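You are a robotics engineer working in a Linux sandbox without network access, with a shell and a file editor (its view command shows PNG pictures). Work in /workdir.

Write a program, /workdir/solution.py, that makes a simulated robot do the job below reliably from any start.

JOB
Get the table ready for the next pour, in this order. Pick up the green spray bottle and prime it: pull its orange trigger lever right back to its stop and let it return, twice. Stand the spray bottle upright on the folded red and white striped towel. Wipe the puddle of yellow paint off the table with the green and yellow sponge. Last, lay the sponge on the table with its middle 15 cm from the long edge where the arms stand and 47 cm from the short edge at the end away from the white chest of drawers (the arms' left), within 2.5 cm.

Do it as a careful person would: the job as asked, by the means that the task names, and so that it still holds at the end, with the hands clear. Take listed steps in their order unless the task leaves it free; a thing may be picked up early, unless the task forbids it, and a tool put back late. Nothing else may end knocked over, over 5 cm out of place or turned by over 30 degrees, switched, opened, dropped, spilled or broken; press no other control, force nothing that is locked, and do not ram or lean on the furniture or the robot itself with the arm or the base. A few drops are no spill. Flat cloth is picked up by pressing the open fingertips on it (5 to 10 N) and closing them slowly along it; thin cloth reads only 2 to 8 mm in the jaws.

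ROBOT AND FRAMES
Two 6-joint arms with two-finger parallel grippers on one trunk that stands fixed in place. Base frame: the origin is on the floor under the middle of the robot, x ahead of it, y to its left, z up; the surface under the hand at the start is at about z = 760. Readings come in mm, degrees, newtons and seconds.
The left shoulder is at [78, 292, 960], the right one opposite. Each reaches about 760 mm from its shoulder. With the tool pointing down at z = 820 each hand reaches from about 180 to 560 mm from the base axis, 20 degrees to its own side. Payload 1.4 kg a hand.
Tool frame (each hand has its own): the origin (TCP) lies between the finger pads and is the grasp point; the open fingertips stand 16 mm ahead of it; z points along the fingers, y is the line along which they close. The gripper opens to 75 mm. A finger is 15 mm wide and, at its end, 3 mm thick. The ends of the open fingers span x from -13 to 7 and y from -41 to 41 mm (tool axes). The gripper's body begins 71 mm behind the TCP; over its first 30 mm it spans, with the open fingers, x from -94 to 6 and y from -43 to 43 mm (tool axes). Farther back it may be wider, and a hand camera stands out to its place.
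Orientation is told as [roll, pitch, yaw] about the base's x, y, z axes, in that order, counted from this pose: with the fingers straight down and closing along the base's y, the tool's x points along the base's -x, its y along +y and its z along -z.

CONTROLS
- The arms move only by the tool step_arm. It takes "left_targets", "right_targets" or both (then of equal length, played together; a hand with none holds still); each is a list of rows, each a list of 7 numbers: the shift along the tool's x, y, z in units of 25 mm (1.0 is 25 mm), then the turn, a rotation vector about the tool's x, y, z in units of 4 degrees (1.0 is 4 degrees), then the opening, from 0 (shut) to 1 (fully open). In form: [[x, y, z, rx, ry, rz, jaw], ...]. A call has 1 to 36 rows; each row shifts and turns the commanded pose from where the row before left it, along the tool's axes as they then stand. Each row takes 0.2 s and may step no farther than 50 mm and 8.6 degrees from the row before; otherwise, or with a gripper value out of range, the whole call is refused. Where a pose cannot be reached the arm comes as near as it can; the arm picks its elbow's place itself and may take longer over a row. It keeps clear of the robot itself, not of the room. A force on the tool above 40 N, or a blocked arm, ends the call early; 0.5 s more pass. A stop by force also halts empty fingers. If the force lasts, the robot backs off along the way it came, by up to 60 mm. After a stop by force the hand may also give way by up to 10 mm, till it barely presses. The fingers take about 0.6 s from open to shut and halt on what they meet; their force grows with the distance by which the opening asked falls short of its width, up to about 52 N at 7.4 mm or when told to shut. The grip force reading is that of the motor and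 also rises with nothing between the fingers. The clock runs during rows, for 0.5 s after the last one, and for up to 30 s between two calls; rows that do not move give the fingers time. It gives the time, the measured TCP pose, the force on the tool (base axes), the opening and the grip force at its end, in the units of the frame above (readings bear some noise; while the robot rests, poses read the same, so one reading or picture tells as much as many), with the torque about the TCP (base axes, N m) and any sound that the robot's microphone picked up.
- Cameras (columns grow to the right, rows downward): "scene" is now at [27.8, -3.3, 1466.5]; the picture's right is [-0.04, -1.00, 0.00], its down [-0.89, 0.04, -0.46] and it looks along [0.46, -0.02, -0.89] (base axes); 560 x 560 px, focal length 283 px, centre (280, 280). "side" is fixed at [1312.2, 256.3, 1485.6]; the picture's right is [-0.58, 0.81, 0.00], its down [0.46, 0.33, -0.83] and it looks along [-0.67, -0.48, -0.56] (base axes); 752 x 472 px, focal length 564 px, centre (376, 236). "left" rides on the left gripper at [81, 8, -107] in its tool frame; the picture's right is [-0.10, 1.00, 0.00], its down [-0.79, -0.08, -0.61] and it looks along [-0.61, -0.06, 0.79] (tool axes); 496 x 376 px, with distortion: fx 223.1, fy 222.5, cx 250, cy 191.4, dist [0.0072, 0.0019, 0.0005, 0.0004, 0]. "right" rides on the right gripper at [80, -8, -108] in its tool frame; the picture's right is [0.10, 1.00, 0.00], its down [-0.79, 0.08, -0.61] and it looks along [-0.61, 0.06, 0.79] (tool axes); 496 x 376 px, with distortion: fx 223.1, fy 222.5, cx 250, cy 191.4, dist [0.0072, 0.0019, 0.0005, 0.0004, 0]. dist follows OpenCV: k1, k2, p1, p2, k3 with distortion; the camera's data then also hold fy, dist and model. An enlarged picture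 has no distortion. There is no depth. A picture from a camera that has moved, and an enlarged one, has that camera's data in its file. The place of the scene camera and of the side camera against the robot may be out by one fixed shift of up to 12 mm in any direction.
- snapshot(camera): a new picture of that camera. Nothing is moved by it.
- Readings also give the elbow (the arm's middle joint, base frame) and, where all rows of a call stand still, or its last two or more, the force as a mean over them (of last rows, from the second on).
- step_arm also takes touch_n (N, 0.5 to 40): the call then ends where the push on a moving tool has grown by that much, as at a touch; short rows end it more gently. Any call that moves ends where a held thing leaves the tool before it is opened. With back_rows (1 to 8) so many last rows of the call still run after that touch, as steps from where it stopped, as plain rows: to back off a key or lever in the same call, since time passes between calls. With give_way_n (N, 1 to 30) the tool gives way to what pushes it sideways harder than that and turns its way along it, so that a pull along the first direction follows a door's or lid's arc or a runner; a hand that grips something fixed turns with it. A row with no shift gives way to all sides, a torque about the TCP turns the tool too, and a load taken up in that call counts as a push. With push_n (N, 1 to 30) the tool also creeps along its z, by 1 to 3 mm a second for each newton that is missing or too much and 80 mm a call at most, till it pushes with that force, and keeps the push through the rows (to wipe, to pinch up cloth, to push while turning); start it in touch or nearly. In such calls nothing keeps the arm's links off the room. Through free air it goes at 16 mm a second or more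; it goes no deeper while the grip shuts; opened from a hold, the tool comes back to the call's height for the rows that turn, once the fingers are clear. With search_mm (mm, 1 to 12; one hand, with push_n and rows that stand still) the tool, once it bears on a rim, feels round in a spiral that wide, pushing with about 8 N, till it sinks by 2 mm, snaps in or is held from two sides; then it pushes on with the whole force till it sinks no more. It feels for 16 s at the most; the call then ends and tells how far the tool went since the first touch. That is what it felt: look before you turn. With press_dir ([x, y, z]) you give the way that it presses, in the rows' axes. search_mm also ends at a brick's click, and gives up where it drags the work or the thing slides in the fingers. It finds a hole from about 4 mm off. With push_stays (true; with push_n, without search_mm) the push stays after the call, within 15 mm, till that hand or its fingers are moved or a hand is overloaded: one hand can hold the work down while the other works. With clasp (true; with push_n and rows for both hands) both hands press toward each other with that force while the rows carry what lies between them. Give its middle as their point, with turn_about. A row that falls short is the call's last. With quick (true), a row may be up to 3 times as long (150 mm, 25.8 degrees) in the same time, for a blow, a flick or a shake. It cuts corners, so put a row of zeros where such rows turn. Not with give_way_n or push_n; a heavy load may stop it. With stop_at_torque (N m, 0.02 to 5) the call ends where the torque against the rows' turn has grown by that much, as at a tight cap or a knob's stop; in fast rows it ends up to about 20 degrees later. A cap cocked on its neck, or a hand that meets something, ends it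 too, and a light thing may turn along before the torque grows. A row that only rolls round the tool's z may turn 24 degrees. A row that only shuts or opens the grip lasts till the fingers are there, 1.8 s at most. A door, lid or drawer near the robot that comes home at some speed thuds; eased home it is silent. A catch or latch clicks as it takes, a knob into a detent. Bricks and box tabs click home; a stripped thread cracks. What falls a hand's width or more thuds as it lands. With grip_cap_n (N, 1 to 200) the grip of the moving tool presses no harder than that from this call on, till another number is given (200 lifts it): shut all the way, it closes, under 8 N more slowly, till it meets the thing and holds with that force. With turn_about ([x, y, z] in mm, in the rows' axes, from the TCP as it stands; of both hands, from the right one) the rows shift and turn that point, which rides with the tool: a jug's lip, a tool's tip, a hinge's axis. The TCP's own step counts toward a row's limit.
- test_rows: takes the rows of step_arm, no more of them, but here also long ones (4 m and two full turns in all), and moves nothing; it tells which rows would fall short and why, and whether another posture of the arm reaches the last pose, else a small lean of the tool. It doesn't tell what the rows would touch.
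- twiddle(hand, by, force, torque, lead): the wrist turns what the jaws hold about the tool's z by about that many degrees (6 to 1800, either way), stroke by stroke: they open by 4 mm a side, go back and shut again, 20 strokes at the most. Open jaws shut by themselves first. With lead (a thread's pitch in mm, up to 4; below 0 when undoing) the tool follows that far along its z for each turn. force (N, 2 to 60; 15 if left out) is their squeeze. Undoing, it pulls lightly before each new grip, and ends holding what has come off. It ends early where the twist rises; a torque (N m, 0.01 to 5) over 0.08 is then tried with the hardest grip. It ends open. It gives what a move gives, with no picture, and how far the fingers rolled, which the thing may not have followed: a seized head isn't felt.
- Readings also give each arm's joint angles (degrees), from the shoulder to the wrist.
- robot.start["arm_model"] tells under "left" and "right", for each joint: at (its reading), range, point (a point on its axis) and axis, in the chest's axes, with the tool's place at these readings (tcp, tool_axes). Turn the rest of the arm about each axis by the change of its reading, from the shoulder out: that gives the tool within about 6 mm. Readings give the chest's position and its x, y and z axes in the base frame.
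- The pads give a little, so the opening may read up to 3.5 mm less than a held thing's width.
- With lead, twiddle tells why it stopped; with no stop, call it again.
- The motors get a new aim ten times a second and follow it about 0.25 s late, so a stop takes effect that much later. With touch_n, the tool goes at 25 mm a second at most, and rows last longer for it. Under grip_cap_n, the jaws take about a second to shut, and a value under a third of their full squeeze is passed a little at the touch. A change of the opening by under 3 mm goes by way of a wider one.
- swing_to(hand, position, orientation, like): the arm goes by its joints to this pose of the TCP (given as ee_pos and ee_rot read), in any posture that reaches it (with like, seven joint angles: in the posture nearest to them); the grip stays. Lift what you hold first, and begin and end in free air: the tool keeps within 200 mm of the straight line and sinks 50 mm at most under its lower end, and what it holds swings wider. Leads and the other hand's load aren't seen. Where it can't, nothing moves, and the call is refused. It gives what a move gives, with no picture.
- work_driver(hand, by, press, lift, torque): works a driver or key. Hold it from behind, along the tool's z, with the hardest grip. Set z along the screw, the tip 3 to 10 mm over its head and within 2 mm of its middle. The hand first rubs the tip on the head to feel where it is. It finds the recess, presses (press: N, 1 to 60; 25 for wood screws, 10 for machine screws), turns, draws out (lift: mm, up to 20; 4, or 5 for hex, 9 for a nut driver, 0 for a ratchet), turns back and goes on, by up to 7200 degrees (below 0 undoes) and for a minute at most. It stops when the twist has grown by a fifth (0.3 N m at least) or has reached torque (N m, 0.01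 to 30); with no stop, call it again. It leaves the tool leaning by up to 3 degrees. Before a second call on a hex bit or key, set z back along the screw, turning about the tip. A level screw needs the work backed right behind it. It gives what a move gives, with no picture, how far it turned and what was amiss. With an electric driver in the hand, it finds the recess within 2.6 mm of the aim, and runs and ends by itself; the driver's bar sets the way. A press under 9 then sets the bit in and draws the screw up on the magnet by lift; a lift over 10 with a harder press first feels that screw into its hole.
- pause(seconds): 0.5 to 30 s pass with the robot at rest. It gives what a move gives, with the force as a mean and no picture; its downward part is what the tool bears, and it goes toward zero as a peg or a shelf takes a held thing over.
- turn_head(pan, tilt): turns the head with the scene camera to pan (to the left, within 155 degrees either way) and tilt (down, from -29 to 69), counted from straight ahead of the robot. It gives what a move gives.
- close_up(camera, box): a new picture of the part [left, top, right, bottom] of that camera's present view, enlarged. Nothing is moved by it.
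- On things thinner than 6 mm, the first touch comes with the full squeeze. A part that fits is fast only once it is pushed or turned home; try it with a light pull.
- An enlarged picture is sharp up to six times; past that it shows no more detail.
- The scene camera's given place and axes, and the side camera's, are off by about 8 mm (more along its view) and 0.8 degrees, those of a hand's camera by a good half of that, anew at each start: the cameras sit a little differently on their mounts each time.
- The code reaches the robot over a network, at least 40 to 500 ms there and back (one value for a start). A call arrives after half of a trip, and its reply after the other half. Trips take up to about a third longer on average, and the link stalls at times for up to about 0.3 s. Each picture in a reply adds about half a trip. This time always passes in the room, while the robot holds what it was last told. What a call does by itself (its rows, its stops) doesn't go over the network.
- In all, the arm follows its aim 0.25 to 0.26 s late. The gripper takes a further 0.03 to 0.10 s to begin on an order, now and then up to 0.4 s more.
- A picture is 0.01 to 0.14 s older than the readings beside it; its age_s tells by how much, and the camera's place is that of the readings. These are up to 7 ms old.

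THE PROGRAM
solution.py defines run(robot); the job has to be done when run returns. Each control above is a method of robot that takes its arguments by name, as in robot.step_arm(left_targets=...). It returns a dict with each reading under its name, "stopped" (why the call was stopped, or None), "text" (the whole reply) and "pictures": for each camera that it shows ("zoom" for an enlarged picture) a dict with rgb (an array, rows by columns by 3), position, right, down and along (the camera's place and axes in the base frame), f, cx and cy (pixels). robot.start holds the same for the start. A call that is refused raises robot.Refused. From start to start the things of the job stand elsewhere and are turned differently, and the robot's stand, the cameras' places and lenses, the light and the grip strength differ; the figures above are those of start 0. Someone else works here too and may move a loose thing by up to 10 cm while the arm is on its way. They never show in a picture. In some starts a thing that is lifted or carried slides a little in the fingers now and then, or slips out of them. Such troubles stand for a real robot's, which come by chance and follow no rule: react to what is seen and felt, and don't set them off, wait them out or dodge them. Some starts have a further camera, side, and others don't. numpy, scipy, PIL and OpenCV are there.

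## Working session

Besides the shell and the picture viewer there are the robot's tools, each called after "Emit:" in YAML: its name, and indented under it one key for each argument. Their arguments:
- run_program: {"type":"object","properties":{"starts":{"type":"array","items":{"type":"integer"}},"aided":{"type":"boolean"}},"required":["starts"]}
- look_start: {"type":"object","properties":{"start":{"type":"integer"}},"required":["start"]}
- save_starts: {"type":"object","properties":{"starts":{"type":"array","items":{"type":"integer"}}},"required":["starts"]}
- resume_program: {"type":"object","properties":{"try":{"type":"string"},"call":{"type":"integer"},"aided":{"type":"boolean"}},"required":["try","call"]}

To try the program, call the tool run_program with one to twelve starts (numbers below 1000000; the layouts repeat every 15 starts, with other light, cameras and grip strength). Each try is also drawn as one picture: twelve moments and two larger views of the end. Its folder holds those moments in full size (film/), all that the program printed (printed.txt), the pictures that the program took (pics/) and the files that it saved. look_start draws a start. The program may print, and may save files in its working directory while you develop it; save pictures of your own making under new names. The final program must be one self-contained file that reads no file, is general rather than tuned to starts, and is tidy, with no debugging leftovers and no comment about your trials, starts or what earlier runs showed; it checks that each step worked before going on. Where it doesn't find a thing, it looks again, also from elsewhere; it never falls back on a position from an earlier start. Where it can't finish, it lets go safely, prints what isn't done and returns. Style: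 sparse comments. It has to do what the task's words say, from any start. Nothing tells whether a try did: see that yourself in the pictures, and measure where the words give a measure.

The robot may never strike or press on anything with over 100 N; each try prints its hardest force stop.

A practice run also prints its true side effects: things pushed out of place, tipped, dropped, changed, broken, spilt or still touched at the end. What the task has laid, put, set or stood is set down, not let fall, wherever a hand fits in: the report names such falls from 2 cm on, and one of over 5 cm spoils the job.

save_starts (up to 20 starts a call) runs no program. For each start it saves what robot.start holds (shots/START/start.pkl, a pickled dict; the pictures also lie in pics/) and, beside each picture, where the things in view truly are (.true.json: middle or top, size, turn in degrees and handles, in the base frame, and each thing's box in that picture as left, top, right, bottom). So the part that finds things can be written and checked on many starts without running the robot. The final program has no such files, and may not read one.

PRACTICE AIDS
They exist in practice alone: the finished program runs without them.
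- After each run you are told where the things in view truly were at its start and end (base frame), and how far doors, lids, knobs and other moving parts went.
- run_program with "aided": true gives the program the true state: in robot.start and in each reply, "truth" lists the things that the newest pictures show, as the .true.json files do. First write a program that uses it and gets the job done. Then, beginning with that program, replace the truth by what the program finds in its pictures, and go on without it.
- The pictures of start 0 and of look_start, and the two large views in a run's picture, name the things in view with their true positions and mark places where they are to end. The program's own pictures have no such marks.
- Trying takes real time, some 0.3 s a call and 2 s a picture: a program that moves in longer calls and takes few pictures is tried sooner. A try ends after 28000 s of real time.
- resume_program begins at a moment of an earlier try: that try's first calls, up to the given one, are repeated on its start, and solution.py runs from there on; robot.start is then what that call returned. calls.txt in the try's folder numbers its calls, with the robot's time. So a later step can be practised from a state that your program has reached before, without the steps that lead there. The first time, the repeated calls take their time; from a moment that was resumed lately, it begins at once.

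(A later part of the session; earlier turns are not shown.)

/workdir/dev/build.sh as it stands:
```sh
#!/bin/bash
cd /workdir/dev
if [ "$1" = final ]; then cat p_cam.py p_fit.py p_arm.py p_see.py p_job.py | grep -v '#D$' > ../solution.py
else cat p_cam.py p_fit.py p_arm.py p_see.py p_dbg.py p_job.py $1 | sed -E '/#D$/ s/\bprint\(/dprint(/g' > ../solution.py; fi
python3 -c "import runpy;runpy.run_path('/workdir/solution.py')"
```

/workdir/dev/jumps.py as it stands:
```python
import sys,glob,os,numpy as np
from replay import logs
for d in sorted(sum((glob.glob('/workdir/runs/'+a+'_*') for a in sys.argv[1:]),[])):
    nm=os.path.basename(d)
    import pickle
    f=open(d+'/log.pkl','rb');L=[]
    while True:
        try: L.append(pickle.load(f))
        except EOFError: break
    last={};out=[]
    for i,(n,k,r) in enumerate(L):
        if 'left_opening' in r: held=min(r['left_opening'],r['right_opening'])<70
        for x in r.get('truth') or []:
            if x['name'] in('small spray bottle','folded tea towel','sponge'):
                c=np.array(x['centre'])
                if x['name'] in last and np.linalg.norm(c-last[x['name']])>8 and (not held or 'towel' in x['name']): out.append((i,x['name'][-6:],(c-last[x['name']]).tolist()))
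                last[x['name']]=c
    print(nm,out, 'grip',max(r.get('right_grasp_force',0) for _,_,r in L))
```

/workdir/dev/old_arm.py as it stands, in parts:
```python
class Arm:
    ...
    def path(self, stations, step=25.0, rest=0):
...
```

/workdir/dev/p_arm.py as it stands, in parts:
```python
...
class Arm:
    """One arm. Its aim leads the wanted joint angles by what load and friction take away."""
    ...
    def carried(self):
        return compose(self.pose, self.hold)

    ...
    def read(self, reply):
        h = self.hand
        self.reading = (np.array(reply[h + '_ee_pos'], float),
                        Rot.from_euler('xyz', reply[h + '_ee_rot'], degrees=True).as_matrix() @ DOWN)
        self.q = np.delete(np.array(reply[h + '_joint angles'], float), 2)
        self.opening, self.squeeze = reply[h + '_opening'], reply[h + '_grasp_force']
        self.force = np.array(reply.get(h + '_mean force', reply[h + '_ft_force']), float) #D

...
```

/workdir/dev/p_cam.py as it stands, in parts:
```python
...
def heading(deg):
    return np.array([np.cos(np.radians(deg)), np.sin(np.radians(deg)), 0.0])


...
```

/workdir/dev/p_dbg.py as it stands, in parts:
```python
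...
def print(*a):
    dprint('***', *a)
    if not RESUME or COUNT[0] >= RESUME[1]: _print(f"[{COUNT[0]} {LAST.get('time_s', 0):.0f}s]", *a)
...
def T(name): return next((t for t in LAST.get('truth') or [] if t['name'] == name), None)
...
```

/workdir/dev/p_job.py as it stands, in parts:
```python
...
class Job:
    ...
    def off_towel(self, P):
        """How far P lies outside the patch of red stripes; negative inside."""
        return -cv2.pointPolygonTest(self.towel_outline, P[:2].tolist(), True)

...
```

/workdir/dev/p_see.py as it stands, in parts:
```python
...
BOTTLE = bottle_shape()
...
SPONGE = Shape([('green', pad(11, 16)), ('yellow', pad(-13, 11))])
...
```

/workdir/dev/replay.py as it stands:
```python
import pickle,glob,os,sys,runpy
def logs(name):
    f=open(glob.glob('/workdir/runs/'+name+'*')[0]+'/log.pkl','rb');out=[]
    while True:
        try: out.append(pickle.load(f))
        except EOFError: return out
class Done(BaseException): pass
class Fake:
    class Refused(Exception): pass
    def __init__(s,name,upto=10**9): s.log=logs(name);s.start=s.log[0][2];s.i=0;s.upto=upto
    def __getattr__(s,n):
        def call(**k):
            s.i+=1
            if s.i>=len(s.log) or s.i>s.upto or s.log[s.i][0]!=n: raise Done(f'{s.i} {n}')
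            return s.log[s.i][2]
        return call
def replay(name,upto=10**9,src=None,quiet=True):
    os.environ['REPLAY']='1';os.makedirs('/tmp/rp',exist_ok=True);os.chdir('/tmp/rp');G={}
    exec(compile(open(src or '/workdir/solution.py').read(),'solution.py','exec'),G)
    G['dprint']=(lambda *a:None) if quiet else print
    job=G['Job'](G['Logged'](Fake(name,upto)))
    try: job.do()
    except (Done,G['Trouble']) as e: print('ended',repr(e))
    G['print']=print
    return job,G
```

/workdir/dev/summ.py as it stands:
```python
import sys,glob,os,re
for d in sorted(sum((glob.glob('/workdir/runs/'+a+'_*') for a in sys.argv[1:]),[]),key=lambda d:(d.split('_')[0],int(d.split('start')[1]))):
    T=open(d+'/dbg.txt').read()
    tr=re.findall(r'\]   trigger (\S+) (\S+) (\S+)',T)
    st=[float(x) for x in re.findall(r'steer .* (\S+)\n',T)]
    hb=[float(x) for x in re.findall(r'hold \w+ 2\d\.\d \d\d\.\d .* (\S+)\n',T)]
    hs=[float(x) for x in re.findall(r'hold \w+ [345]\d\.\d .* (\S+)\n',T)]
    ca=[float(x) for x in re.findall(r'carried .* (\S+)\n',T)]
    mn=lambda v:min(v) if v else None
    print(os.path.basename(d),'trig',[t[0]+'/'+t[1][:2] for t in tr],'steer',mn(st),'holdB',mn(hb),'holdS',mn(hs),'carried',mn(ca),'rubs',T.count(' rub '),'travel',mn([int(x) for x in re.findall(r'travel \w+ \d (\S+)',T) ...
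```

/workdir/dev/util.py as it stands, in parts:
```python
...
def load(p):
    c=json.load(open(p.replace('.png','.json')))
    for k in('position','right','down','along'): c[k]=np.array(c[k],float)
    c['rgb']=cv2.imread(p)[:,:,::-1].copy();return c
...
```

Emit:
run_program:
  starts: [21,22,23,24,25,26,27,28,29,30,31,32]
  aided: true

```text
start 21: the program ran to its end; ended at 364 s after 224 calls; force stops 0; side effects: none; picture: runs/014_start21/film.png
truly, at the start (base frame, mm): small spray bottle middle [451.0, 31.0, 872.0], turned -51.0 degrees; small spray bottle trigger middle [432.0, 54.0, 940.0], turned to -0.0 degrees (shut 0.0, open 20.0); folded tea towel middle [441.0, -270.0, 768.0], turned 177.0 degrees; sponge middle [377.0, 203.0, 776.0]; table front edge top [405.0, -250.0, 760.0], turned -90.0 degrees
truly, at the end (base frame, mm): small spray bottle middle [427.0, -272.0, 889.0], turned 50.0 degrees; small spray bottle trigger middle [408.0, -296.0, 957.0], turned to -0.0 degrees (shut 0.0, open 20.0); folded tea towel middle [441.0, -270.0, 768.0], turned 177.0 degrees; sponge middle [434.0, 197.0, 776.0]; table front edge top [405.0, -250.0, 760.0], turned -90.0 degrees
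truly, parts that move: small spray bottle trigger turns from 0 (shut) to 20 (open) degrees: -0 at the start, -0 to 20 on the way, -0 at the end; teal paint bottle nozzle turns from 0 (shut) to 180 (open) degrees: 0 at the start, 0 to 0 on the way, 0 at the end; gold paint bottle nozzle turns from 0 (shut) to 180 (open) degrees: -0 at the start, -0 to -0 on the way, -0 at the end; cream paint bottle nozzle turns from 0 (shut) to 180 (open) degrees: 0 at the start, 0 to 0 on the way, 0 at the end; green paint bottle nozzle turns from 0 (shut) to 180 (open) degrees: 0 at the start, 0 to 0 on the way, 0 at the end
[224 358s] Done.

start 22: the program ran to its end; ended at 340 s after 197 calls; force stops 0; side effects: none; picture: runs/014_start22/film.png
truly, at the start (base frame, mm): small spray bottle middle [501.0, -7.0, 872.0], turned 172.0 degrees; small spray bottle trigger middle [532.0, -11.0, 940.0], turned to -0.0 degrees (shut 0.0, open 20.0); folded tea towel middle [447.0, -306.0, 768.0], turned 140.0 degrees; sponge middle [431.0, 225.0, 776.0]; table front edge top [405.0, -300.0, 760.0], turned -90.0 degrees
truly, at the end (base frame, mm): small spray bottle middle [450.0, -301.0, 889.0], turned -160.0 degrees; small spray bottle trigger middle [479.0, -291.0, 957.0], turned to -0.0 degrees (shut 0.0, open 20.0); folded tea towel middle [447.0, -306.0, 768.0], turned 140.0 degrees; sponge middle [436.0, 153.0, 776.0]; table front edge top [405.0, -300.0, 760.0], turned -90.0 degrees
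truly, parts that move: small spray bottle trigger turns from 0 (shut) to 20 (open) degrees: -0 at the start, -0 to 20 on the way, -0 at the end; teal paint bottle nozzle turns from 0 (shut) to 180 (open) degrees: 0 at the start, 0 to 0 on the way, 0 at the end; gold paint bottle nozzle turns from 0 (shut) to 180 (open) degrees: -0 at the start, -0 to -0 on the way, -0 at the end; cream paint bottle nozzle turns from 0 (shut) to 180 (open) degrees: 0 at the start, 0 to 0 on the way, 0 at the end; dryer switch slides from 0 (shut) to 16 (open) mm: -0 at the start, -0 to -0 on the way, -0 at the end
[197 334s] Done.

start 23: the program ran to its end; ended at 311 s after 187 calls; force stops 0; side effects: none; picture: runs/014_start23/film.png
truly, at the start (base frame, mm): small spray bottle middle [353.0, -64.0, 872.0], turned 156.0 degrees; small spray bottle trigger middle [381.0, -76.0, 940.0], turned to -0.0 degrees (shut 0.0, open 20.0); folded tea towel middle [405.0, -271.0, 768.0], turned -140.0 degrees; sponge middle [367.0, 146.0, 776.0]; table front edge top [355.0, -300.0, 760.0], turned -90.0 degrees; teal paint bottle middle [724.0, -208.0, 870.0], turned -91.0 degrees; gold paint bottle middle [723.0, -253.0, 870.0], turned -91.0 degrees
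truly, at the end (base frame, mm): small spray bottle middle [398.0, -270.0, 889.0], turned -180.0 degrees; small spray bottle trigger middle [429.0, -270.0, 957.0], turned to -0.0 degrees (shut 0.0, open 20.0); folded tea towel middle [405.0, -271.0, 768.0], turned -140.0 degrees; sponge middle [381.0, 147.0, 776.0]; table front edge top [355.0, -300.0, 760.0], turned -90.0 degrees; green paint bottle middle [723.0, -341.0, 870.0], turned -91.0 degrees; dark blue paint bottle middle [725.0, -391.0, 870.0], turned -92.0 degrees
truly, parts that move: small spray bottle trigger turns from 0 (shut) to 20 (open) degrees: -0 at the start, -0 to 20 on the way, -0 at the end; teal paint bottle nozzle turns from 0 (shut) to 180 (open) degrees: 0 at the start, 0 to 0 on the way, 0 at the end; gold paint bottle nozzle turns from 0 (shut) to 180 (open) degrees: -0 at the start, -0 to -0 on the way, -0 at the end; cream paint bottle nozzle turns from 0 (shut) to 180 (open) degrees: 0 at the start, 0 to 0 on the way, 0 at the end
[187 305s] Done.

start 24: the program ran to its end; ended at 348 s after 198 calls; force stops 0; side effects: none; picture: runs/014_start24/film.png
truly, at the start (base frame, mm): small spray bottle middle [412.0, 0.0, 872.0], turned 0.0 degrees; small spray bottle trigger middle [381.0, 0.0, 940.0], turned to -0.0 degrees (shut 0.0, open 20.0); folded tea towel middle [298.0, -172.0, 768.0], turned -111.0 degrees; sponge middle [328.0, 93.0, 776.0]; table front edge top [305.0, -300.0, 760.0], turned -90.0 degrees; stand cup middle [637.0, 123.0, 786.0], turned -80.0 degrees; teal paint bottle middle [674.0, -208.0, 870.0], turned -91.0 degrees
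truly, at the end (base frame, mm): small spray bottle middle [286.0, -178.0, 889.0], turned 51.0 degrees; small spray bottle trigger middle [266.0, -202.0, 957.0], turned to -0.0 degrees (shut 0.0, open 20.0); folded tea towel middle [298.0, -172.0, 768.0], turned -111.0 degrees; sponge middle [333.0, 148.0, 776.0]; table front edge top [305.0, -300.0, 760.0], turned -90.0 degrees; green paint bottle middle [673.0, -341.0, 870.0], turned -91.0 degrees; dark blue paint bottle middle [676.0, -390.0, 870.0], turned -92.0 degrees; cream paint bottle middle [674.0, -297.0, 870.0], turned -91.0 degrees; gold paint bottle middle [673.0, -252.0, 870.0], turned -91.0 degrees; teal paint bottle middle [674.0, -208.0, 870.0], turned -91.0 degrees
truly, parts that move: small spray bottle trigger turns from 0 (shut) to 20 (open) degrees: -0 at the start, -0 to 20 on the way, -0 at the end; teal paint bottle nozzle turns from 0 (shut) to 180 (open) degrees: 0 at the start, 0 to 0 on the way, 0 at the end; gold paint bottle nozzle turns from 0 (shut) to 180 (open) degrees: -0 at the start, -0 to -0 on the way, -0 at the end; cream paint bottle nozzle turns from 0 (shut) to 180 (open) degrees: 0 at the start, 0 to 0 on the way, 0 at the end
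[198 339s] Done.

start 25: the program ran to its end; ended at 353 s after 219 calls; force stops 0; side effects: none; picture: runs/014_start25/film.png
truly, at the start (base frame, mm): small spray bottle middle [422.0, -1.0, 872.0], turned -23.0 degrees; small spray bottle trigger middle [394.0, 12.0, 940.0], turned to -0.0 degrees (shut 0.0, open 20.0); folded tea towel middle [374.0, -219.0, 768.0], turned -66.0 degrees; sponge middle [347.0, 119.0, 776.0]; table front edge top [355.0, -300.0, 760.0], turned -90.0 degrees; stand cup middle [687.0, 123.0, 786.0], turned -80.0 degrees
truly, at the end (base frame, mm): small spray bottle middle [360.0, -221.0, 889.0], turned 52.0 degrees; small spray bottle trigger middle [341.0, -245.0, 957.0], turned to -0.0 degrees (shut 0.0, open 20.0); folded tea towel middle [374.0, -219.0, 768.0], turned -66.0 degrees; sponge middle [384.0, 146.0, 776.0]; table front edge top [355.0, -300.0, 760.0], turned -90.0 degrees; green paint bottle middle [723.0, -341.0, 870.0], turned -91.0 degrees; dark blue paint bottle middle [726.0, -390.0, 870.0], turned -92.0 degrees; cream paint bottle middle [724.0, -297.0, 870.0], turned -91.0 degrees; gold paint bottle middle [723.0, -252.0, 870.0], turned -91.0 degrees
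truly, parts that move: small spray bottle trigger turns from 0 (shut) to 20 (open) degrees: -0 at the start, -0 to 20 on the way, -0 at the end; teal paint bottle nozzle turns from 0 (shut) to 180 (open) degrees: 0 at the start, 0 to 0 on the way, 0 at the end; gold paint bottle nozzle turns from 0 (shut) to 180 (open) degrees: -0 at the start, -0 to -0 on the way, -0 at the end; cream paint bottle nozzle turns from 0 (shut) to 180 (open) degrees: 0 at the start, 0 to 0 on the way, 0 at the end
[219 348s] Done.

start 26: the program ran to its end; ended at 306 s after 189 calls; force stops 0; side effects: none; picture: runs/014_start26/film.png
truly, at the start (base frame, mm): small spray bottle middle [325.0, 81.0, 872.0], turned -106.0 degrees; small spray bottle trigger middle [334.0, 111.0, 940.0], turned to -0.0 degrees (shut 0.0, open 20.0); folded tea towel middle [408.0, -101.0, 768.0], turned 129.0 degrees; sponge middle [361.0, 231.0, 776.0]; table front edge top [305.0, -250.0, 760.0], turned -90.0 degrees; stand cup middle [638.0, 173.0, 786.0], turned -80.0 degrees; teal paint bottle middle [674.0, -158.0, 870.0], turned -91.0 degrees; gold paint bottle middle [673.0, -202.0, 870.0], turned -91.0 degrees
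truly, at the end (base frame, mm): small spray bottle middle [407.0, -103.0, 889.0], turned -150.0 degrees; small spray bottle trigger middle [434.0, -87.0, 957.0], turned to -0.0 degrees (shut 0.0, open 20.0); folded tea towel middle [408.0, -101.0, 768.0], turned 129.0 degrees; sponge middle [334.0, 195.0, 776.0]; table front edge top [305.0, -250.0, 760.0], turned -90.0 degrees; dark blue paint bottle middle [675.0, -341.0, 870.0], turned -92.0 degrees; green paint bottle middle [673.0, -291.0, 870.0], turned -91.0 degrees; cream paint bottle middle [674.0, -247.0, 870.0], turned -91.0 degrees; gold paint bottle middle [673.0, -202.0, 870.0], turned -91.0 degrees
truly, parts that move: small spray bottle trigger turns from 0 (shut) to 20 (open) degrees: -0 at the start, -0 to 20 on the way, -0 at the end; teal paint bottle nozzle turns from 0 (shut) to 180 (open) degrees: 0 at the start, 0 to 0 on the way, 0 at the end; gold paint bottle nozzle turns from 0 (shut) to 180 (open) degrees: -0 at the start, -0 to -0 on the way, -0 at the end; cream paint bottle nozzle turns from 0 (shut) to 180 (open) degrees: 0 at the start, 0 to 0 on the way, 0 at the end; dryer switch slides from 0 (shut) to 16 (open) mm: -0 at the start, -0 to -0 on the way, -0 at the end
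[189 298s] Done.

start 27: the program ran to its end; ended at 307 s after 176 calls; force stops 0; side effects: none; picture: runs/014_start27/film.png
truly, at the start (base frame, mm): small spray bottle middle [462.0, 0.0, 872.0], turned 0.0 degrees; small spray bottle trigger middle [431.0, 0.0, 940.0], turned to -0.0 degrees (shut 0.0, open 20.0); folded tea towel middle [326.0, -163.0, 768.0], turned -117.0 degrees; sponge middle [390.0, 91.0, 776.0]; table front edge top [355.0, -300.0, 760.0], turned -90.0 degrees; teal paint bottle middle [724.0, -208.0, 870.0], turned -91.0 degrees; stand cup middle [688.0, 123.0, 786.0], turned -80.0 degrees; gold paint bottle middle [723.0, -253.0, 870.0], turned -91.0 degrees
truly, at the end (base frame, mm): small spray bottle middle [314.0, -171.0, 889.0], turned 60.0 degrees; small spray bottle trigger middle [299.0, -197.0, 957.0], turned to -0.0 degrees (shut 0.0, open 20.0); folded tea towel middle [326.0, -163.0, 768.0], turned -117.0 degrees; sponge middle [383.0, 145.0, 776.0]; table front edge top [355.0, -300.0, 760.0], turned -90.0 degrees
truly, parts that move: small spray bottle trigger turns from 0 (shut) to 20 (open) degrees: -0 at the start, -0 to 20 on the way, -0 at the end; teal paint bottle nozzle turns from 0 (shut) to 180 (open) degrees: 0 at the start, 0 to 0 on the way, 0 at the end; gold paint bottle nozzle turns from 0 (shut) to 180 (open) degrees: -0 at the start, -0 to -0 on the way, -0 at the end; cream paint bottle nozzle turns from 0 (shut) to 180 (open) degrees: 0 at the start, 0 to 0 on the way, 0 at the end
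[176 299s] Done.

start 28: the program ran to its end; ended at 282 s after 181 calls; force stops 0; side effects: none; picture: runs/014_start28/film.png
truly, at the start (base frame, mm): small spray bottle middle [346.0, 49.0, 872.0], turned 67.0 degrees; small spray bottle trigger middle [334.0, 21.0, 940.0], turned to -0.0 degrees (shut 0.0, open 20.0); folded tea towel middle [429.0, -123.0, 768.0], turned -94.0 degrees; sponge middle [364.0, 288.0, 776.0]; table front edge top [355.0, -250.0, 760.0], turned -90.0 degrees; stand cup middle [688.0, 173.0, 786.0], turned -80.0 degrees
truly, at the end (base frame, mm): small spray bottle middle [413.0, -129.0, 889.0], turned 71.0 degrees; small spray bottle trigger middle [403.0, -158.0, 957.0], turned to -0.0 degrees (shut 0.0, open 20.0); folded tea towel middle [429.0, -123.0, 768.0], turned -94.0 degrees; sponge middle [382.0, 199.0, 776.0]; table front edge top [355.0, -250.0, 760.0], turned -90.0 degrees; dark blue paint bottle middle [725.0, -341.0, 870.0], turned -92.0 degrees
truly, parts that move: small spray bottle trigger turns from 0 (shut) to 20 (open) degrees: -0 at the start, -0 to 20 on the way, -0 at the end; teal paint bottle nozzle turns from 0 (shut) to 180 (open) degrees: 0 at the start, 0 to 0 on the way, 0 at the end
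[181 276s] Done.

start 29: the program ran to its end; ended at 283 s after 161 calls; force stops 0; side effects: none; picture: runs/014_start29/film.png
truly, at the start (base frame, mm): small spray bottle middle [402.0, -12.0, 872.0], turned 173.0 degrees; small spray bottle trigger middle [432.0, -16.0, 940.0], turned to -0.0 degrees (shut 0.0, open 20.0); folded tea towel middle [537.0, -197.0, 768.0], turned -3.0 degrees; sponge middle [327.0, 116.0, 776.0]; table front edge top [605.0, -244.0, 760.0], turned -45.0 degrees; stand cup middle [540.0, 291.0, 786.0], turned -35.0 degrees; hair dryer middle [286.0, 481.0, 789.0], turned -58.0 degrees
truly, at the end (base frame, mm): small spray bottle middle [541.0, -194.0, 889.0], turned -170.0 degrees; small spray bottle trigger middle [571.0, -189.0, 957.0], turned to -0.0 degrees (shut 0.0, open 20.0); folded tea towel middle [537.0, -197.0, 768.0], turned -3.0 degrees; sponge middle [311.0, 94.0, 776.0]; table front edge top [605.0, -244.0, 760.0], turned -45.0 degrees; stand cup middle [540.0, 291.0, 786.0], turned -35.0 degrees; hair dryer middle [286.0, 481.0, 789.0], turned -58.0 degrees
truly, parts that move: small spray bottle trigger turns from 0 (shut) to 20 (open) degrees: -0 at the start, -0 to 20 on the way, -0 at the end; teal paint bottle nozzle turns from 0 (shut) to 180 (open) degrees: 0 at the start, 0 to 0 on the way, 0 at the end; gold paint bottle nozzle turns from 0 (shut) to 180 (open) degrees: -0 at the start, -0 to -0 on the way, -0 at the end
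[161 276s] Done.

start 30: the program ran to its end; ended at 316 s after 184 calls; force stops 0; side effects: none; picture: runs/014_start30/film.png
truly, at the start (base frame, mm): small spray bottle middle [489.0, 43.0, 872.0], turned -145.0 degrees; small spray bottle trigger middle [514.0, 61.0, 940.0], turned to -0.0 degrees (shut 0.0, open 20.0); folded tea towel middle [625.0, -235.0, 768.0], turned 18.0 degrees; sponge middle [293.0, 140.0, 776.0]; table front edge top [605.0, -244.0, 760.0], turned -45.0 degrees; stand cup middle [540.0, 291.0, 786.0], turned -35.0 degrees; hair dryer middle [286.0, 482.0, 789.0], turned -58.0 degrees
truly, at the end (base frame, mm): small spray bottle middle [625.0, -228.0, 889.0], turned -159.0 degrees; small spray bottle trigger middle [653.0, -217.0, 957.0], turned to -0.0 degrees (shut 0.0, open 20.0); folded tea towel middle [625.0, -235.0, 768.0], turned 18.0 degrees; sponge middle [309.0, 94.0, 776.0]; table front edge top [605.0, -244.0, 760.0], turned -45.0 degrees; stand cup middle [540.0, 291.0, 786.0], turned -35.0 degrees; hair dryer middle [286.0, 482.0, 789.0], turned -58.0 degrees
truly, parts that move: small spray bottle trigger turns from 0 (shut) to 20 (open) degrees: -0 at the start, -0 to 20 on the way, -0 at the end; teal paint bottle nozzle turns from 0 (shut) to 180 (open) degrees: 0 at the start, 0 to 0 on the way, 0 at the end
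[184 309s] Done.

start 31: the program ran to its end; ended at 312 s after 222 calls; force stops 0; side effects: none; picture: runs/014_start31/film.png
truly, at the start (base frame, mm): small spray bottle middle [405.0, 26.0, 872.0], turned -58.0 degrees; small spray bottle trigger middle [388.0, 52.0, 940.0], turned to -0.0 degrees (shut 0.0, open 20.0); folded tea towel middle [641.0, -160.0, 768.0], turned 21.0 degrees; sponge middle [286.0, 171.0, 776.0]; table front edge top [605.0, -173.0, 760.0], turned -45.0 degrees; stand cup middle [540.0, 362.0, 786.0], turned -35.0 degrees; dryer switch middle [254.0, 578.0, 788.0], slid to -0.0 (shut 0.0, open 16.0); hair dryer middle [286.0, 552.0, 789.0], turned -58.0 degrees
truly, at the end (base frame, mm): small spray bottle middle [642.0, -156.0, 889.0], turned -159.0 degrees; small spray bottle trigger middle [671.0, -145.0, 957.0], turned to -0.0 degrees (shut 0.0, open 20.0); folded tea towel middle [641.0, -160.0, 768.0], turned 21.0 degrees; sponge middle [309.0, 162.0, 776.0]; table front edge top [605.0, -173.0, 760.0], turned -45.0 degrees; stand cup middle [540.0, 362.0, 786.0], turned -35.0 degrees
truly, parts that move: small spray bottle trigger turns from 0 (shut) to 20 (open) degrees: -0 at the start, -0 to 20 on the way, -0 at the end; dryer switch slides from 0 (shut) to 16 (open) mm: -0 at the start, -0 to -0 on the way, -0 at the end; teal paint bottle nozzle turns from 0 (shut) to 180 (open) degrees: 0 at the start, 0 to 0 on the way, 0 at the end; gold paint bottle nozzle turns from 0 (shut) to 180 (open) degrees: -0 at the start, -0 to -0 on the way, -0 at the end; green paint bottle nozzle turns from 0 (shut) to 180 (open) degrees: 0 at the start, 0 to 0 on the way, 0 at the end
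[222 306s] Done.

start 32: the program ran to its end; ended at 267 s after 183 calls; force stops 0; side effects: none; picture: runs/014_start32/film.png
truly, at the start (base frame, mm): small spray bottle middle [393.0, 74.0, 872.0], turned 11.0 degrees; small spray bottle trigger middle [363.0, 69.0, 940.0], turned to -0.0 degrees (shut 0.0, open 20.0); folded tea towel middle [423.0, -187.0, 768.0], turned -178.0 degrees; sponge middle [442.0, 209.0, 776.0]; table front edge top [355.0, -300.0, 760.0], turned -90.0 degrees; stand cup middle [688.0, 123.0, 786.0], turned -80.0 degrees
truly, at the end (base frame, mm): small spray bottle middle [406.0, -189.0, 889.0], turned 71.0 degrees; small spray bottle trigger middle [396.0, -218.0, 957.0], turned to -0.0 degrees (shut 0.0, open 20.0); folded tea towel middle [423.0, -187.0, 768.0], turned -178.0 degrees; sponge middle [381.0, 150.0, 776.0]; table front edge top [355.0, -300.0, 760.0], turned -90.0 degrees
truly, parts that move: small spray bottle trigger turns from 0 (shut) to 20 (open) degrees: -0 at the start, -0 to 20 on the way, -0 at the end; teal paint bottle nozzle turns from 0 (shut) to 180 (open) degrees: 0 at the start, 0 to 0 on the way, 0 at the end; gold paint bottle nozzle turns from 0 (shut) to 180 (open) degrees: -0 at the start, -0 to -0 on the way, -0 at the end; cream paint bottle nozzle turns from 0 (shut) to 180 (open) degrees: 0 at the start, 0 to 0 on the way, 0 at the end
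[183 262s] Done.
```

```bash
cd /workdir/dev; python3 summ.py 014; python3 jumps.py 013 014 | tr '\n' ' '; cat > low.py <<'E'
import sys,glob,os,pickle,numpy as np,re
for d in sorted(sum((glob.glob('/workdir/runs/'+a+'_*') for a in sys.argv[1:]),[])):
    f=open(d+'/log.pkl','rb');L=[]
    while True:
        try: L.append(pickle.load(f))
        except EOFError: break
    seq=[]
    for i,(n,k,r) in enumerate(L):
        if n=='step_arm' and min(r['left_opening'],r['right_opening'])<25 and max(r['left_grasp_force'],r['right_grasp_force'])>25:
            for x in r.get('truth') or []:
                if x['name']=='small spray bottle':
                    s=f"{x['foot_top_z'][0]-760:.0f}/{x['tilt']}"
                    if not seq or seq[-1]!=s: seq.append(s)
    z=[float(x) for x in re.findall(r'hold \w+ 2\d\.\d \S+ \[.*?(\d\d\d\.\d*) *\]',open(d+'/dbg.txt').read())]
    print(os.path.basename(d)[4:],' '.join(seq),'| z',min(z),max(z))
E
python3 low.py 014
```

```text
014_start21 trig ['20/51', '0/74', '20/52', '0/74'] steer 0.71 holdB 0.85 holdS 0.65 carried 0.33 rubs 1 travel 30 off ['2.65']
014_start22 trig ['18/48', '0/74', '20/49', '0/75'] steer 0.85 holdB 0.83 holdS 0.46 carried 0.67 rubs 2 travel 35 off ['8.51']
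014_start23 trig ['18/52', '0/75', '18/52', '0/75'] steer 0.75 holdB 0.78 holdS 0.61 carried 0.17 rubs 1 travel 26 off ['1.05']
014_start24 trig ['20/52', '0/75', '20/52', '0/74'] steer 0.8 holdB 0.79 holdS 0.56 carried 0.39 rubs 1 travel 18 off ['2.93']
014_start25 trig ['20/52', '0/74', '20/52', '0/75'] steer 0.7 holdB 0.92 holdS 0.59 carried 0.33 rubs 1 travel 4 off ['2.56']
014_start26 trig ['18/51', '0/75', '18/52', '0/75'] steer 0.72 holdB 0.73 holdS 0.51 carried 0.62 rubs 1 travel 30 off ['1.85']
014_start27 trig ['18/52', '0/74', '18/51', '0/75'] steer 0.78 holdB 0.82 holdS 0.53 carried 0.34 rubs 1 travel 16 off ['2.09']
014_start28 trig ['20/52', '0/75', '20/52', '0/75'] steer 0.76 holdB 0.8 holdS 0.59 carried 0.72 rubs 1 travel 23 off ['3.00']
014_start29 trig ['20/51', '0/75', '20/51', '0/74'] steer 0.67 holdB 0.89 holdS 0.63 carried 0.36 rubs 1 travel 32 off ['2.09']
014_start30 trig ['20/51', '2/75', '18/51', '0/74'] steer 0.64 holdB 0.79 holdS 0.61 carried 0.62 rubs 1 travel 31 off ['3.27']
014_start31 trig ['20/52', '0/74', '20/52', '0/74'] steer 0.64 holdB 0.73 holdS 0.65 carried 0.61 rubs 1 travel 22 off ['1.22']
014_start32 trig ['20/52', '0/75', '20/51', '0/75'] steer 0.69 holdB 0.84 holdS 0.52 carried 0.29 rubs 1 travel 35 off ['5.17']
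013_start2 [] grip 59.7 013_start20 [] grip 55.7 013_start3 [] grip 58.6 013_start4 [] grip 59.9 014_start21 [] grip 53.9 014_start22 [] grip 60.5 014_start23 [] grip 60.5 014_start24 [] grip 52.5 014_start25 [] grip 57.8 014_start26 [] grip 59.5 014_start27 [] grip 51.6 014_start28 [] grip 59.5 014_start29 [] grip 58.5 014_start30 [] grip 52.8 014_start31 [] grip 59.7 014_start32 [] grip 59.7 start21 0/0 1/2 7/2 11/1 19/0 17/0 13/0 5/0 0/0 5/1 10/1 7/2 16/1 18/0 36/1 37/1 38/1 39/1 40/1 10/1 15/1 17/1 15/1 29/1 32/1 34/1 33/1 34/1 32/1 28/1 28/0 20/0 16/1 | z 200.9 206.1
start22 0/0 5/1 18/1 10/2 31/1 33/0 34/0 36/1 34/0 35/0 36/1 35/0 36/0 7/1 12/1 14/1 15/1 32/0 31/1 33/0 35/0 33/0 32/0 28/0 18/0 16/0 | z 198.0 203.3
start23 0/0 2/1 10/1 15/1 12/1 6/1 0/1 0/0 8/1 15/1 10/2 33/1 34/1 36/1 34/1 34/2 35/2 34/2 35/2 32/0 34/1 35/1 30/2 30/1 20/1 16/1 | z 199.2 202.9
start24 0/0 3/1 16/1 6/3 20/2 22/2 39/1 40/1 39/1 40/1 40/2 41/2 11/1 9/0 17/0 31/1 33/0 34/0 37/0 36/0 30/0 27/0 18/0 16/0 | z 202.1 211.1
start25 0/0 1/2 5/2 15/0 9/1 9/0 1/0 0/0 5/0 14/1 -2/4 16/4 22/3 42/2 43/3 44/3 45/4 44/2 15/0 16/1 31/1 32/1 33/1 34/1 35/1 36/1 31/1 30/0 20/0 16/1 | z 201.8 207.6
start26 0/0 2/1 15/2 17/1 19/1 21/0 20/1 22/1 44/1 45/1 46/1 44/1 45/1 46/1 45/1 46/1 14/1 33/0 33/1 34/0 35/0 36/0 35/0 31/1 22/1 16/1 | z 204.0 206.4
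start27 0/0 0/2 10/2 12/1 24/2 41/1 42/1 41/1 42/2 43/2 44/2 43/1 42/1 14/0 19/1 36/1 36/0 37/1 35/0 36/0 31/0 19/0 16/0 | z 203.2 204.9
start28 0/0 1/1 10/1 17/1 19/1 20/1 19/1 21/1 40/1 39/1 40/1 41/1 42/2 41/2 30/1 33/1 35/1 34/1 35/1 28/1 31/0 21/0 16/1 | z 205.3 207.9
start29 0/0 3/1 11/1 12/1 13/1 34/1 35/0 36/0 37/0 35/1 36/1 37/1 36/1 37/1 31/1 30/1 33/0 32/1 33/0 35/0 32/0 26/0 17/0 16/0 | z 201.8 205.0
start30 0/0 4/1 9/1 14/1 36/0 37/0 38/0 39/1 38/0 40/1 38/0 39/0 40/0 20/0 18/0 15/1 36/0 39/0 40/0 39/0 40/1 41/1 37/1 25/1 18/0 16/0 | z 201.3 210.6
start31 0/0 3/1 11/1 21/1 15/1 12/0 2/1 0/0 5/1 15/1 13/0 17/0 33/1 35/1 36/1 37/1 34/1 35/1 33/2 31/2 31/3 30/3 31/3 30/3 31/3 32/3 31/4 37/1 14/1 18/0 28/1 34/1 33/0 32/1 34/0 35/0 29/0 20/0 16/0 | z 199.7 203.7
start32 0/0 3/1 9/1 8/2 16/1 37/2 37/1 38/1 39/1 41/1 39/2 7/3 13/2 23/2 30/2 32/2 32/1 35/1 33/2 30/1 22/0 16/1 | z 202.5 205.6
```

```bash
cd /workdir/dev; cat > stress.py <<'E'

# practice only: emulated slack grips and wrong beliefs, to exercise the recovery
import random
RNG = random.Random(int.from_bytes(os.urandom(4), 'big'))
P_SLIP, MAX_SLIPS, P_MOVE = .07, 3, .5
_play, STATE = Arm.play, {'bottle': 0, 'sponge': 0, 'moved': set()}
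def play(self, path, load=None, jaw=None, **options):
    if self.thing and jaw is None and self.jaw == 0 and len(path) > 4 and STATE[self.thing.name] < MAX_SLIPS - (self.thing is SPONGE) and RNG.random() < P_SLIP:
        STATE[self.thing.name] += 1
        k = RNG.randrange(0, len(path) - 2)
        t = T('small spray bottle' if self.thing is BOTTLE else 'sponge')
        print('EMULATED slip', self.thing.name, t and t['centre'], 'off towel', round(STATE['job'].off_towel(self.carried[0])))
        step = self.robot.step_arm
        def slack_step(**kw):
            rows = kw[self.hand + '_targets']
            for r in rows[k:]: r[6] = (28 if self.thing is BOTTLE else 69) / 75
            return step(**kw)
        self.robot.step_arm = slack_step
        try: return _play(self, path, load, jaw, **options)
        finally:
            del self.robot.step_arm
            if self.thing is SPONGE: self.jaw = 0.0
    return _play(self, path, load, jaw, **options)
Arm.play = play
_find, _stand = Job.find, Job.stand_on_towel
def find(self, shape):
    STATE['job'] = self
    pose = _find(self, shape)
    import sys
    if sys._getframe(1).f_code.co_name in ('take_bottle', 'take_sponge') and shape.name not in STATE['moved']:
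        STATE['moved'].add(shape.name)
        if RNG.random() < P_MOVE:
            d = RNG.uniform(20, 100) * heading(RNG.uniform(0, 360))
            print('EMULATED move', shape.name, d)
            pose = self.places[shape] = (pose[0] + d, pose[1])
    return pose
Job.find = find
def stand_on_towel(self):
    if 'towel' not in STATE['moved']:
        STATE['moved'].add('towel')
        d = RNG.uniform(30, 100) * heading(RNG.uniform(0, 360))
        if RNG.random() < P_MOVE * .6:
            print('EMULATED move towel', d)
            self.towel, self.towel_outline = self.towel + d, (self.towel_outline + d[:2]).astype('f4')
    return _stand(self)
Job.stand_on_towel = stand_on_towel
E
./build.sh stress.py
```

```text
(no output)
```

Emit:
run_program:
  starts: [33,34,35,36,37,38]
  aided: true

```text
start 33: the program ran to its end; ended at 521 s after 313 calls; force stops 0; side effects: none; picture: runs/015_start33/film.png
truly, at the start (base frame, mm): small spray bottle middle [453.0, -8.0, 872.0], turned 12.0 degrees; small spray bottle trigger middle [423.0, -14.0, 940.0], turned to -0.0 degrees (shut 0.0, open 20.0); folded tea towel middle [588.0, -220.0, 768.0], turned 10.0 degrees; sponge middle [339.0, 55.0, 776.0]; table front edge top [605.0, -244.0, 760.0], turned -45.0 degrees; stand cup middle [540.0, 291.0, 786.0], turned -35.0 degrees; hair dryer middle [286.0, 482.0, 789.0], turned -58.0 degrees
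truly, at the end (base frame, mm): small spray bottle middle [579.0, -221.0, 889.0], turned 59.0 degrees; small spray bottle trigger middle [563.0, -248.0, 957.0], turned to -0.0 degrees (shut 0.0, open 20.0); folded tea towel middle [588.0, -220.0, 768.0], turned 10.0 degrees; sponge middle [316.0, 89.0, 776.0]; table front edge top [605.0, -244.0, 760.0], turned -45.0 degrees; stand cup middle [540.0, 291.0, 786.0], turned -35.0 degrees; hair dryer middle [286.0, 482.0, 789.0], turned -58.0 degrees
truly, parts that move: small spray bottle trigger turns from 0 (shut) to 20 (open) degrees: -0 at the start, -0 to 20 on the way, -0 at the end; dryer switch slides from 0 (shut) to 16 (open) mm: -0 at the start, -0 to -0 on the way, -0 at the end; teal paint bottle nozzle turns from 0 (shut) to 180 (open) degrees: 0 at the start, 0 to 0 on the way, 0 at the end
[18 17s] EMULATED move bottle [-41.6  16.5   0. ]
[20 36s] prime: the bottle is not where it was
[49 82s] EMULATED slip bottle [455.0, -8.0, 886.0] off towel 150
[50 89s] prime: the bottle has slipped out
[129 214s] EMULATED move towel [21.7 27.4  0. ]
[133 217s] stand_on_towel: the towel has been moved
[210 313s] EMULATED slip bottle [581.0, -223.0, 898.0] off towel -72
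[240 369s] EMULATED slip sponge [339.0, 53.0, 795.0] off towel 258
[245 383s] wipe: the sponge has slipped out
[313 515s] Done.

start 34: the program ran to its end; ended at 364 s after 249 calls; force stops 0; side effects: none; picture: runs/015_start34/film.png
truly, at the start (base frame, mm): small spray bottle middle [488.0, 33.0, 872.0], turned -76.0 degrees; small spray bottle trigger middle [480.0, 63.0, 940.0], turned to -0.0 degrees (shut 0.0, open 20.0); folded tea towel middle [472.0, -266.0, 768.0], turned -83.0 degrees; sponge middle [478.0, 191.0, 776.0]; table front edge top [405.0, -250.0, 760.0], turned -90.0 degrees
truly, at the end (base frame, mm): small spray bottle middle [450.0, -270.0, 889.0], turned 19.0 degrees; small spray bottle trigger middle [421.0, -280.0, 957.0], turned to -0.0 degrees (shut 0.0, open 20.0); folded tea towel middle [472.0, -266.0, 768.0], turned -83.0 degrees; sponge middle [432.0, 191.0, 776.0]; table front edge top [405.0, -250.0, 760.0], turned -90.0 degrees
truly, parts that move: small spray bottle trigger turns from 0 (shut) to 20 (open) degrees: -0 at the start, -0 to 20 on the way, -0 at the end; teal paint bottle nozzle turns from 0 (shut) to 180 (open) degrees: 0 at the start, 0 to 0 on the way, 0 at the end; gold paint bottle nozzle turns from 0 (shut) to 180 (open) degrees: -0 at the start, -0 to -0 on the way, -0 at the end; cream paint bottle nozzle turns from 0 (shut) to 180 (open) degrees: 0 at the start, 0 to 0 on the way, 0 at the end; green paint bottle nozzle turns from 0 (shut) to 180 (open) degrees: 0 at the start, 0 to 0 on the way, 0 at the end; dryer switch slides from 0 (shut) to 16 (open) mm: -0 at the start, -0 to -0 on the way, -0 at the end
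[18 14s] EMULATED move bottle [-39.2  39.3   0. ]
[20 32s] prime: the bottle is not where it was
[41 65s] EMULATED slip bottle [488.0, 33.0, 872.0] off towel 211
[43 68s] prime: the bottle has slipped out
[249 359s] Done.

start 35: the program ran to its end; ended at 441 s after 293 calls; force stops 0; side effects: none; picture: runs/015_start35/film.png
truly, at the start (base frame, mm): small spray bottle middle [431.0, 46.0, 872.0], turned 52.0 degrees; small spray bottle trigger middle [412.0, 22.0, 940.0], turned to -0.0 degrees (shut 0.0, open 20.0); folded tea towel middle [433.0, -177.0, 768.0], turned -138.0 degrees; sponge middle [473.0, 173.0, 776.0]; table front edge top [405.0, -300.0, 760.0], turned -90.0 degrees
truly, at the end (base frame, mm): small spray bottle middle [422.0, -179.0, 889.0], turned 69.0 degrees; small spray bottle trigger middle [411.0, -208.0, 957.0], turned to -0.0 degrees (shut 0.0, open 20.0); folded tea towel middle [433.0, -177.0, 768.0], turned -138.0 degrees; sponge middle [434.0, 142.0, 776.0]; table front edge top [405.0, -300.0, 760.0], turned -90.0 degrees
truly, parts that move: small spray bottle trigger turns from 0 (shut) to 20 (open) degrees: -0 at the start, -0 to 20 on the way, -0 at the end; teal paint bottle nozzle turns from 0 (shut) to 180 (open) degrees: 0 at the start, 0 to 0 on the way, 0 at the end; gold paint bottle nozzle turns from 0 (shut) to 180 (open) degrees: -0 at the start, -0 to -0 on the way, -0 at the end
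[18 16s] EMULATED move bottle [-72.8 -42.2   0. ]
[20 32s] prime: the bottle is not where it was
[112 155s] EMULATED move towel [-13.   28.6   0. ]
[116 157s] stand_on_towel: the towel has been moved
[126 169s] EMULATED slip bottle [461.0, 2.0, 874.0] off towel 71
[202 255s] EMULATED move sponge [ 49.1 -37.2   0. ]
[204 274s] wipe: the sponge is not where it was
[229 318s] EMULATED slip sponge [472.0, 173.0, 789.0] off towel 247
[230 325s] wipe: the sponge has slipped out
[293 436s] Done.

start 36: the program ran to its end; ended at 431 s after 294 calls; force stops 0; side effects: none; picture: runs/015_start36/film.png
truly, at the start (base frame, mm): small spray bottle middle [451.0, 31.0, 872.0], turned -51.0 degrees; small spray bottle trigger middle [432.0, 54.0, 940.0], turned to -0.0 degrees (shut 0.0, open 20.0); folded tea towel middle [441.0, -270.0, 768.0], turned 177.0 degrees; sponge middle [377.0, 203.0, 776.0]; table front edge top [405.0, -250.0, 760.0], turned -90.0 degrees
truly, at the end (base frame, mm): small spray bottle middle [428.0, -273.0, 889.0], turned 49.0 degrees; small spray bottle trigger middle [408.0, -296.0, 957.0], turned to -0.0 degrees (shut 0.0, open 20.0); folded tea towel middle [441.0, -270.0, 768.0], turned 177.0 degrees; sponge middle [433.0, 195.0, 776.0]; table front edge top [405.0, -250.0, 760.0], turned -90.0 degrees
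truly, parts that move: small spray bottle trigger turns from 0 (shut) to 20 (open) degrees: -0 at the start, -0 to 20 on the way, -0 at the end; teal paint bottle nozzle turns from 0 (shut) to 180 (open) degrees: 0 at the start, 0 to 0 on the way, 0 at the end; gold paint bottle nozzle turns from 0 (shut) to 180 (open) degrees: -0 at the start, -0 to -0 on the way, -0 at the end; cream paint bottle nozzle turns from 0 (shut) to 180 (open) degrees: 0 at the start, 0 to 0 on the way, 0 at the end; green paint bottle nozzle turns from 0 (shut) to 180 (open) degrees: 0 at the start, 0 to 0 on the way, 0 at the end
[41 56s] EMULATED slip bottle [446.0, 25.0, 883.0] off towel 209
[109 159s] EMULATED move towel [-44.1 -21.2   0. ]
[113 161s] stand_on_towel: the towel has been moved
[153 219s] EMULATED slip bottle [444.0, -22.0, 889.0] off towel 172
[154 221s] stand_on_towel: the bottle has slipped out
[281 409s] EMULATED slip sponge [433.0, 195.0, 778.0] off towel 376
[294 426s] Done.

start 37: the program ran to its end; ended at 430 s after 260 calls; force stops 0; side effects: none; picture: runs/015_start37/film.png
truly, at the start (base frame, mm): small spray bottle middle [501.0, -7.0, 872.0], turned 172.0 degrees; small spray bottle trigger middle [532.0, -11.0, 940.0], turned to -0.0 degrees (shut 0.0, open 20.0); folded tea towel middle [447.0, -306.0, 768.0], turned 140.0 degrees; sponge middle [431.0, 225.0, 776.0]; table front edge top [405.0, -300.0, 760.0], turned -90.0 degrees
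truly, at the end (base frame, mm): small spray bottle middle [450.0, -303.0, 889.0], turned -161.0 degrees; small spray bottle trigger middle [479.0, -293.0, 957.0], turned to -0.0 degrees (shut 0.0, open 20.0); folded tea towel middle [447.0, -306.0, 768.0], turned 140.0 degrees; sponge middle [433.0, 151.0, 776.0]; table front edge top [405.0, -300.0, 760.0], turned -90.0 degrees
truly, parts that move: small spray bottle trigger turns from 0 (shut) to 20 (open) degrees: -0 at the start, -0 to 20 on the way, -0 at the end; teal paint bottle nozzle turns from 0 (shut) to 180 (open) degrees: 0 at the start, 0 to 0 on the way, 0 at the end; gold paint bottle nozzle turns from 0 (shut) to 180 (open) degrees: -0 at the start, -0 to -0 on the way, -0 at the end; cream paint bottle nozzle turns from 0 (shut) to 180 (open) degrees: 0 at the start, 0 to 0 on the way, 0 at the end; dryer switch slides from 0 (shut) to 16 (open) mm: -0 at the start, -0 to -0 on the way, -0 at the end
[18 16s] EMULATED move bottle [20.5 53.   0. ]
[20 35s] prime: the bottle is not where it was
[89 145s] EMULATED move towel [-57.1 -57.1   0. ]
[93 148s] stand_on_towel: the towel has been moved
[210 311s] EMULATED slip sponge [580.0, 177.0, 778.0] off towel 394
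[232 365s] EMULATED slip sponge [571.0, 71.0, 777.0] off towel 279
[260 423s] Done.

start 38: the program ran to its end; ended at 390 s after 229 calls; force stops 0; side effects: none; picture: runs/015_start38/film.png
truly, at the start (base frame, mm): small spray bottle middle [353.0, -64.0, 872.0], turned 156.0 degrees; small spray bottle trigger middle [381.0, -76.0, 940.0], turned to -0.0 degrees (shut 0.0, open 20.0); folded tea towel middle [405.0, -271.0, 768.0], turned -140.0 degrees; sponge middle [367.0, 146.0, 776.0]; table front edge top [355.0, -300.0, 760.0], turned -90.0 degrees; teal paint bottle middle [724.0, -208.0, 870.0], turned -91.0 degrees; stand cup middle [688.0, 123.0, 786.0], turned -80.0 degrees; gold paint bottle middle [723.0, -253.0, 870.0], turned -91.0 degrees
truly, at the end (base frame, mm): small spray bottle middle [405.0, -269.0, 889.0], turned -180.0 degrees; small spray bottle trigger middle [436.0, -269.0, 957.0], turned to -0.0 degrees (shut 0.0, open 20.0); folded tea towel middle [405.0, -271.0, 768.0], turned -140.0 degrees; sponge middle [381.0, 144.0, 776.0]; table front edge top [355.0, -300.0, 760.0], turned -90.0 degrees; green paint bottle middle [723.0, -341.0, 870.0], turned -91.0 degrees; dark blue paint bottle middle [725.0, -391.0, 870.0], turned -92.0 degrees
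truly, parts that move: small spray bottle trigger turns from 0 (shut) to 20 (open) degrees: -0 at the start, -0 to 20 on the way, -0 at the end; teal paint bottle nozzle turns from 0 (shut) to 180 (open) degrees: 0 at the start, 0 to 0 on the way, 0 at the end; gold paint bottle nozzle turns from 0 (shut) to 180 (open) degrees: -0 at the start, -0 to -0 on the way, -0 at the end; cream paint bottle nozzle turns from 0 (shut) to 180 (open) degrees: 0 at the start, 0 to 0 on the way, 0 at the end
[145 196s] EMULATED move sponge [ 1.4 21.3  0. ]
[181 298s] EMULATED slip sponge [379.0, 122.0, 788.0] off towel 308
[192 318s] lay_sponge: the sponge lies 24 mm off its place
[229 384s] Done.
```

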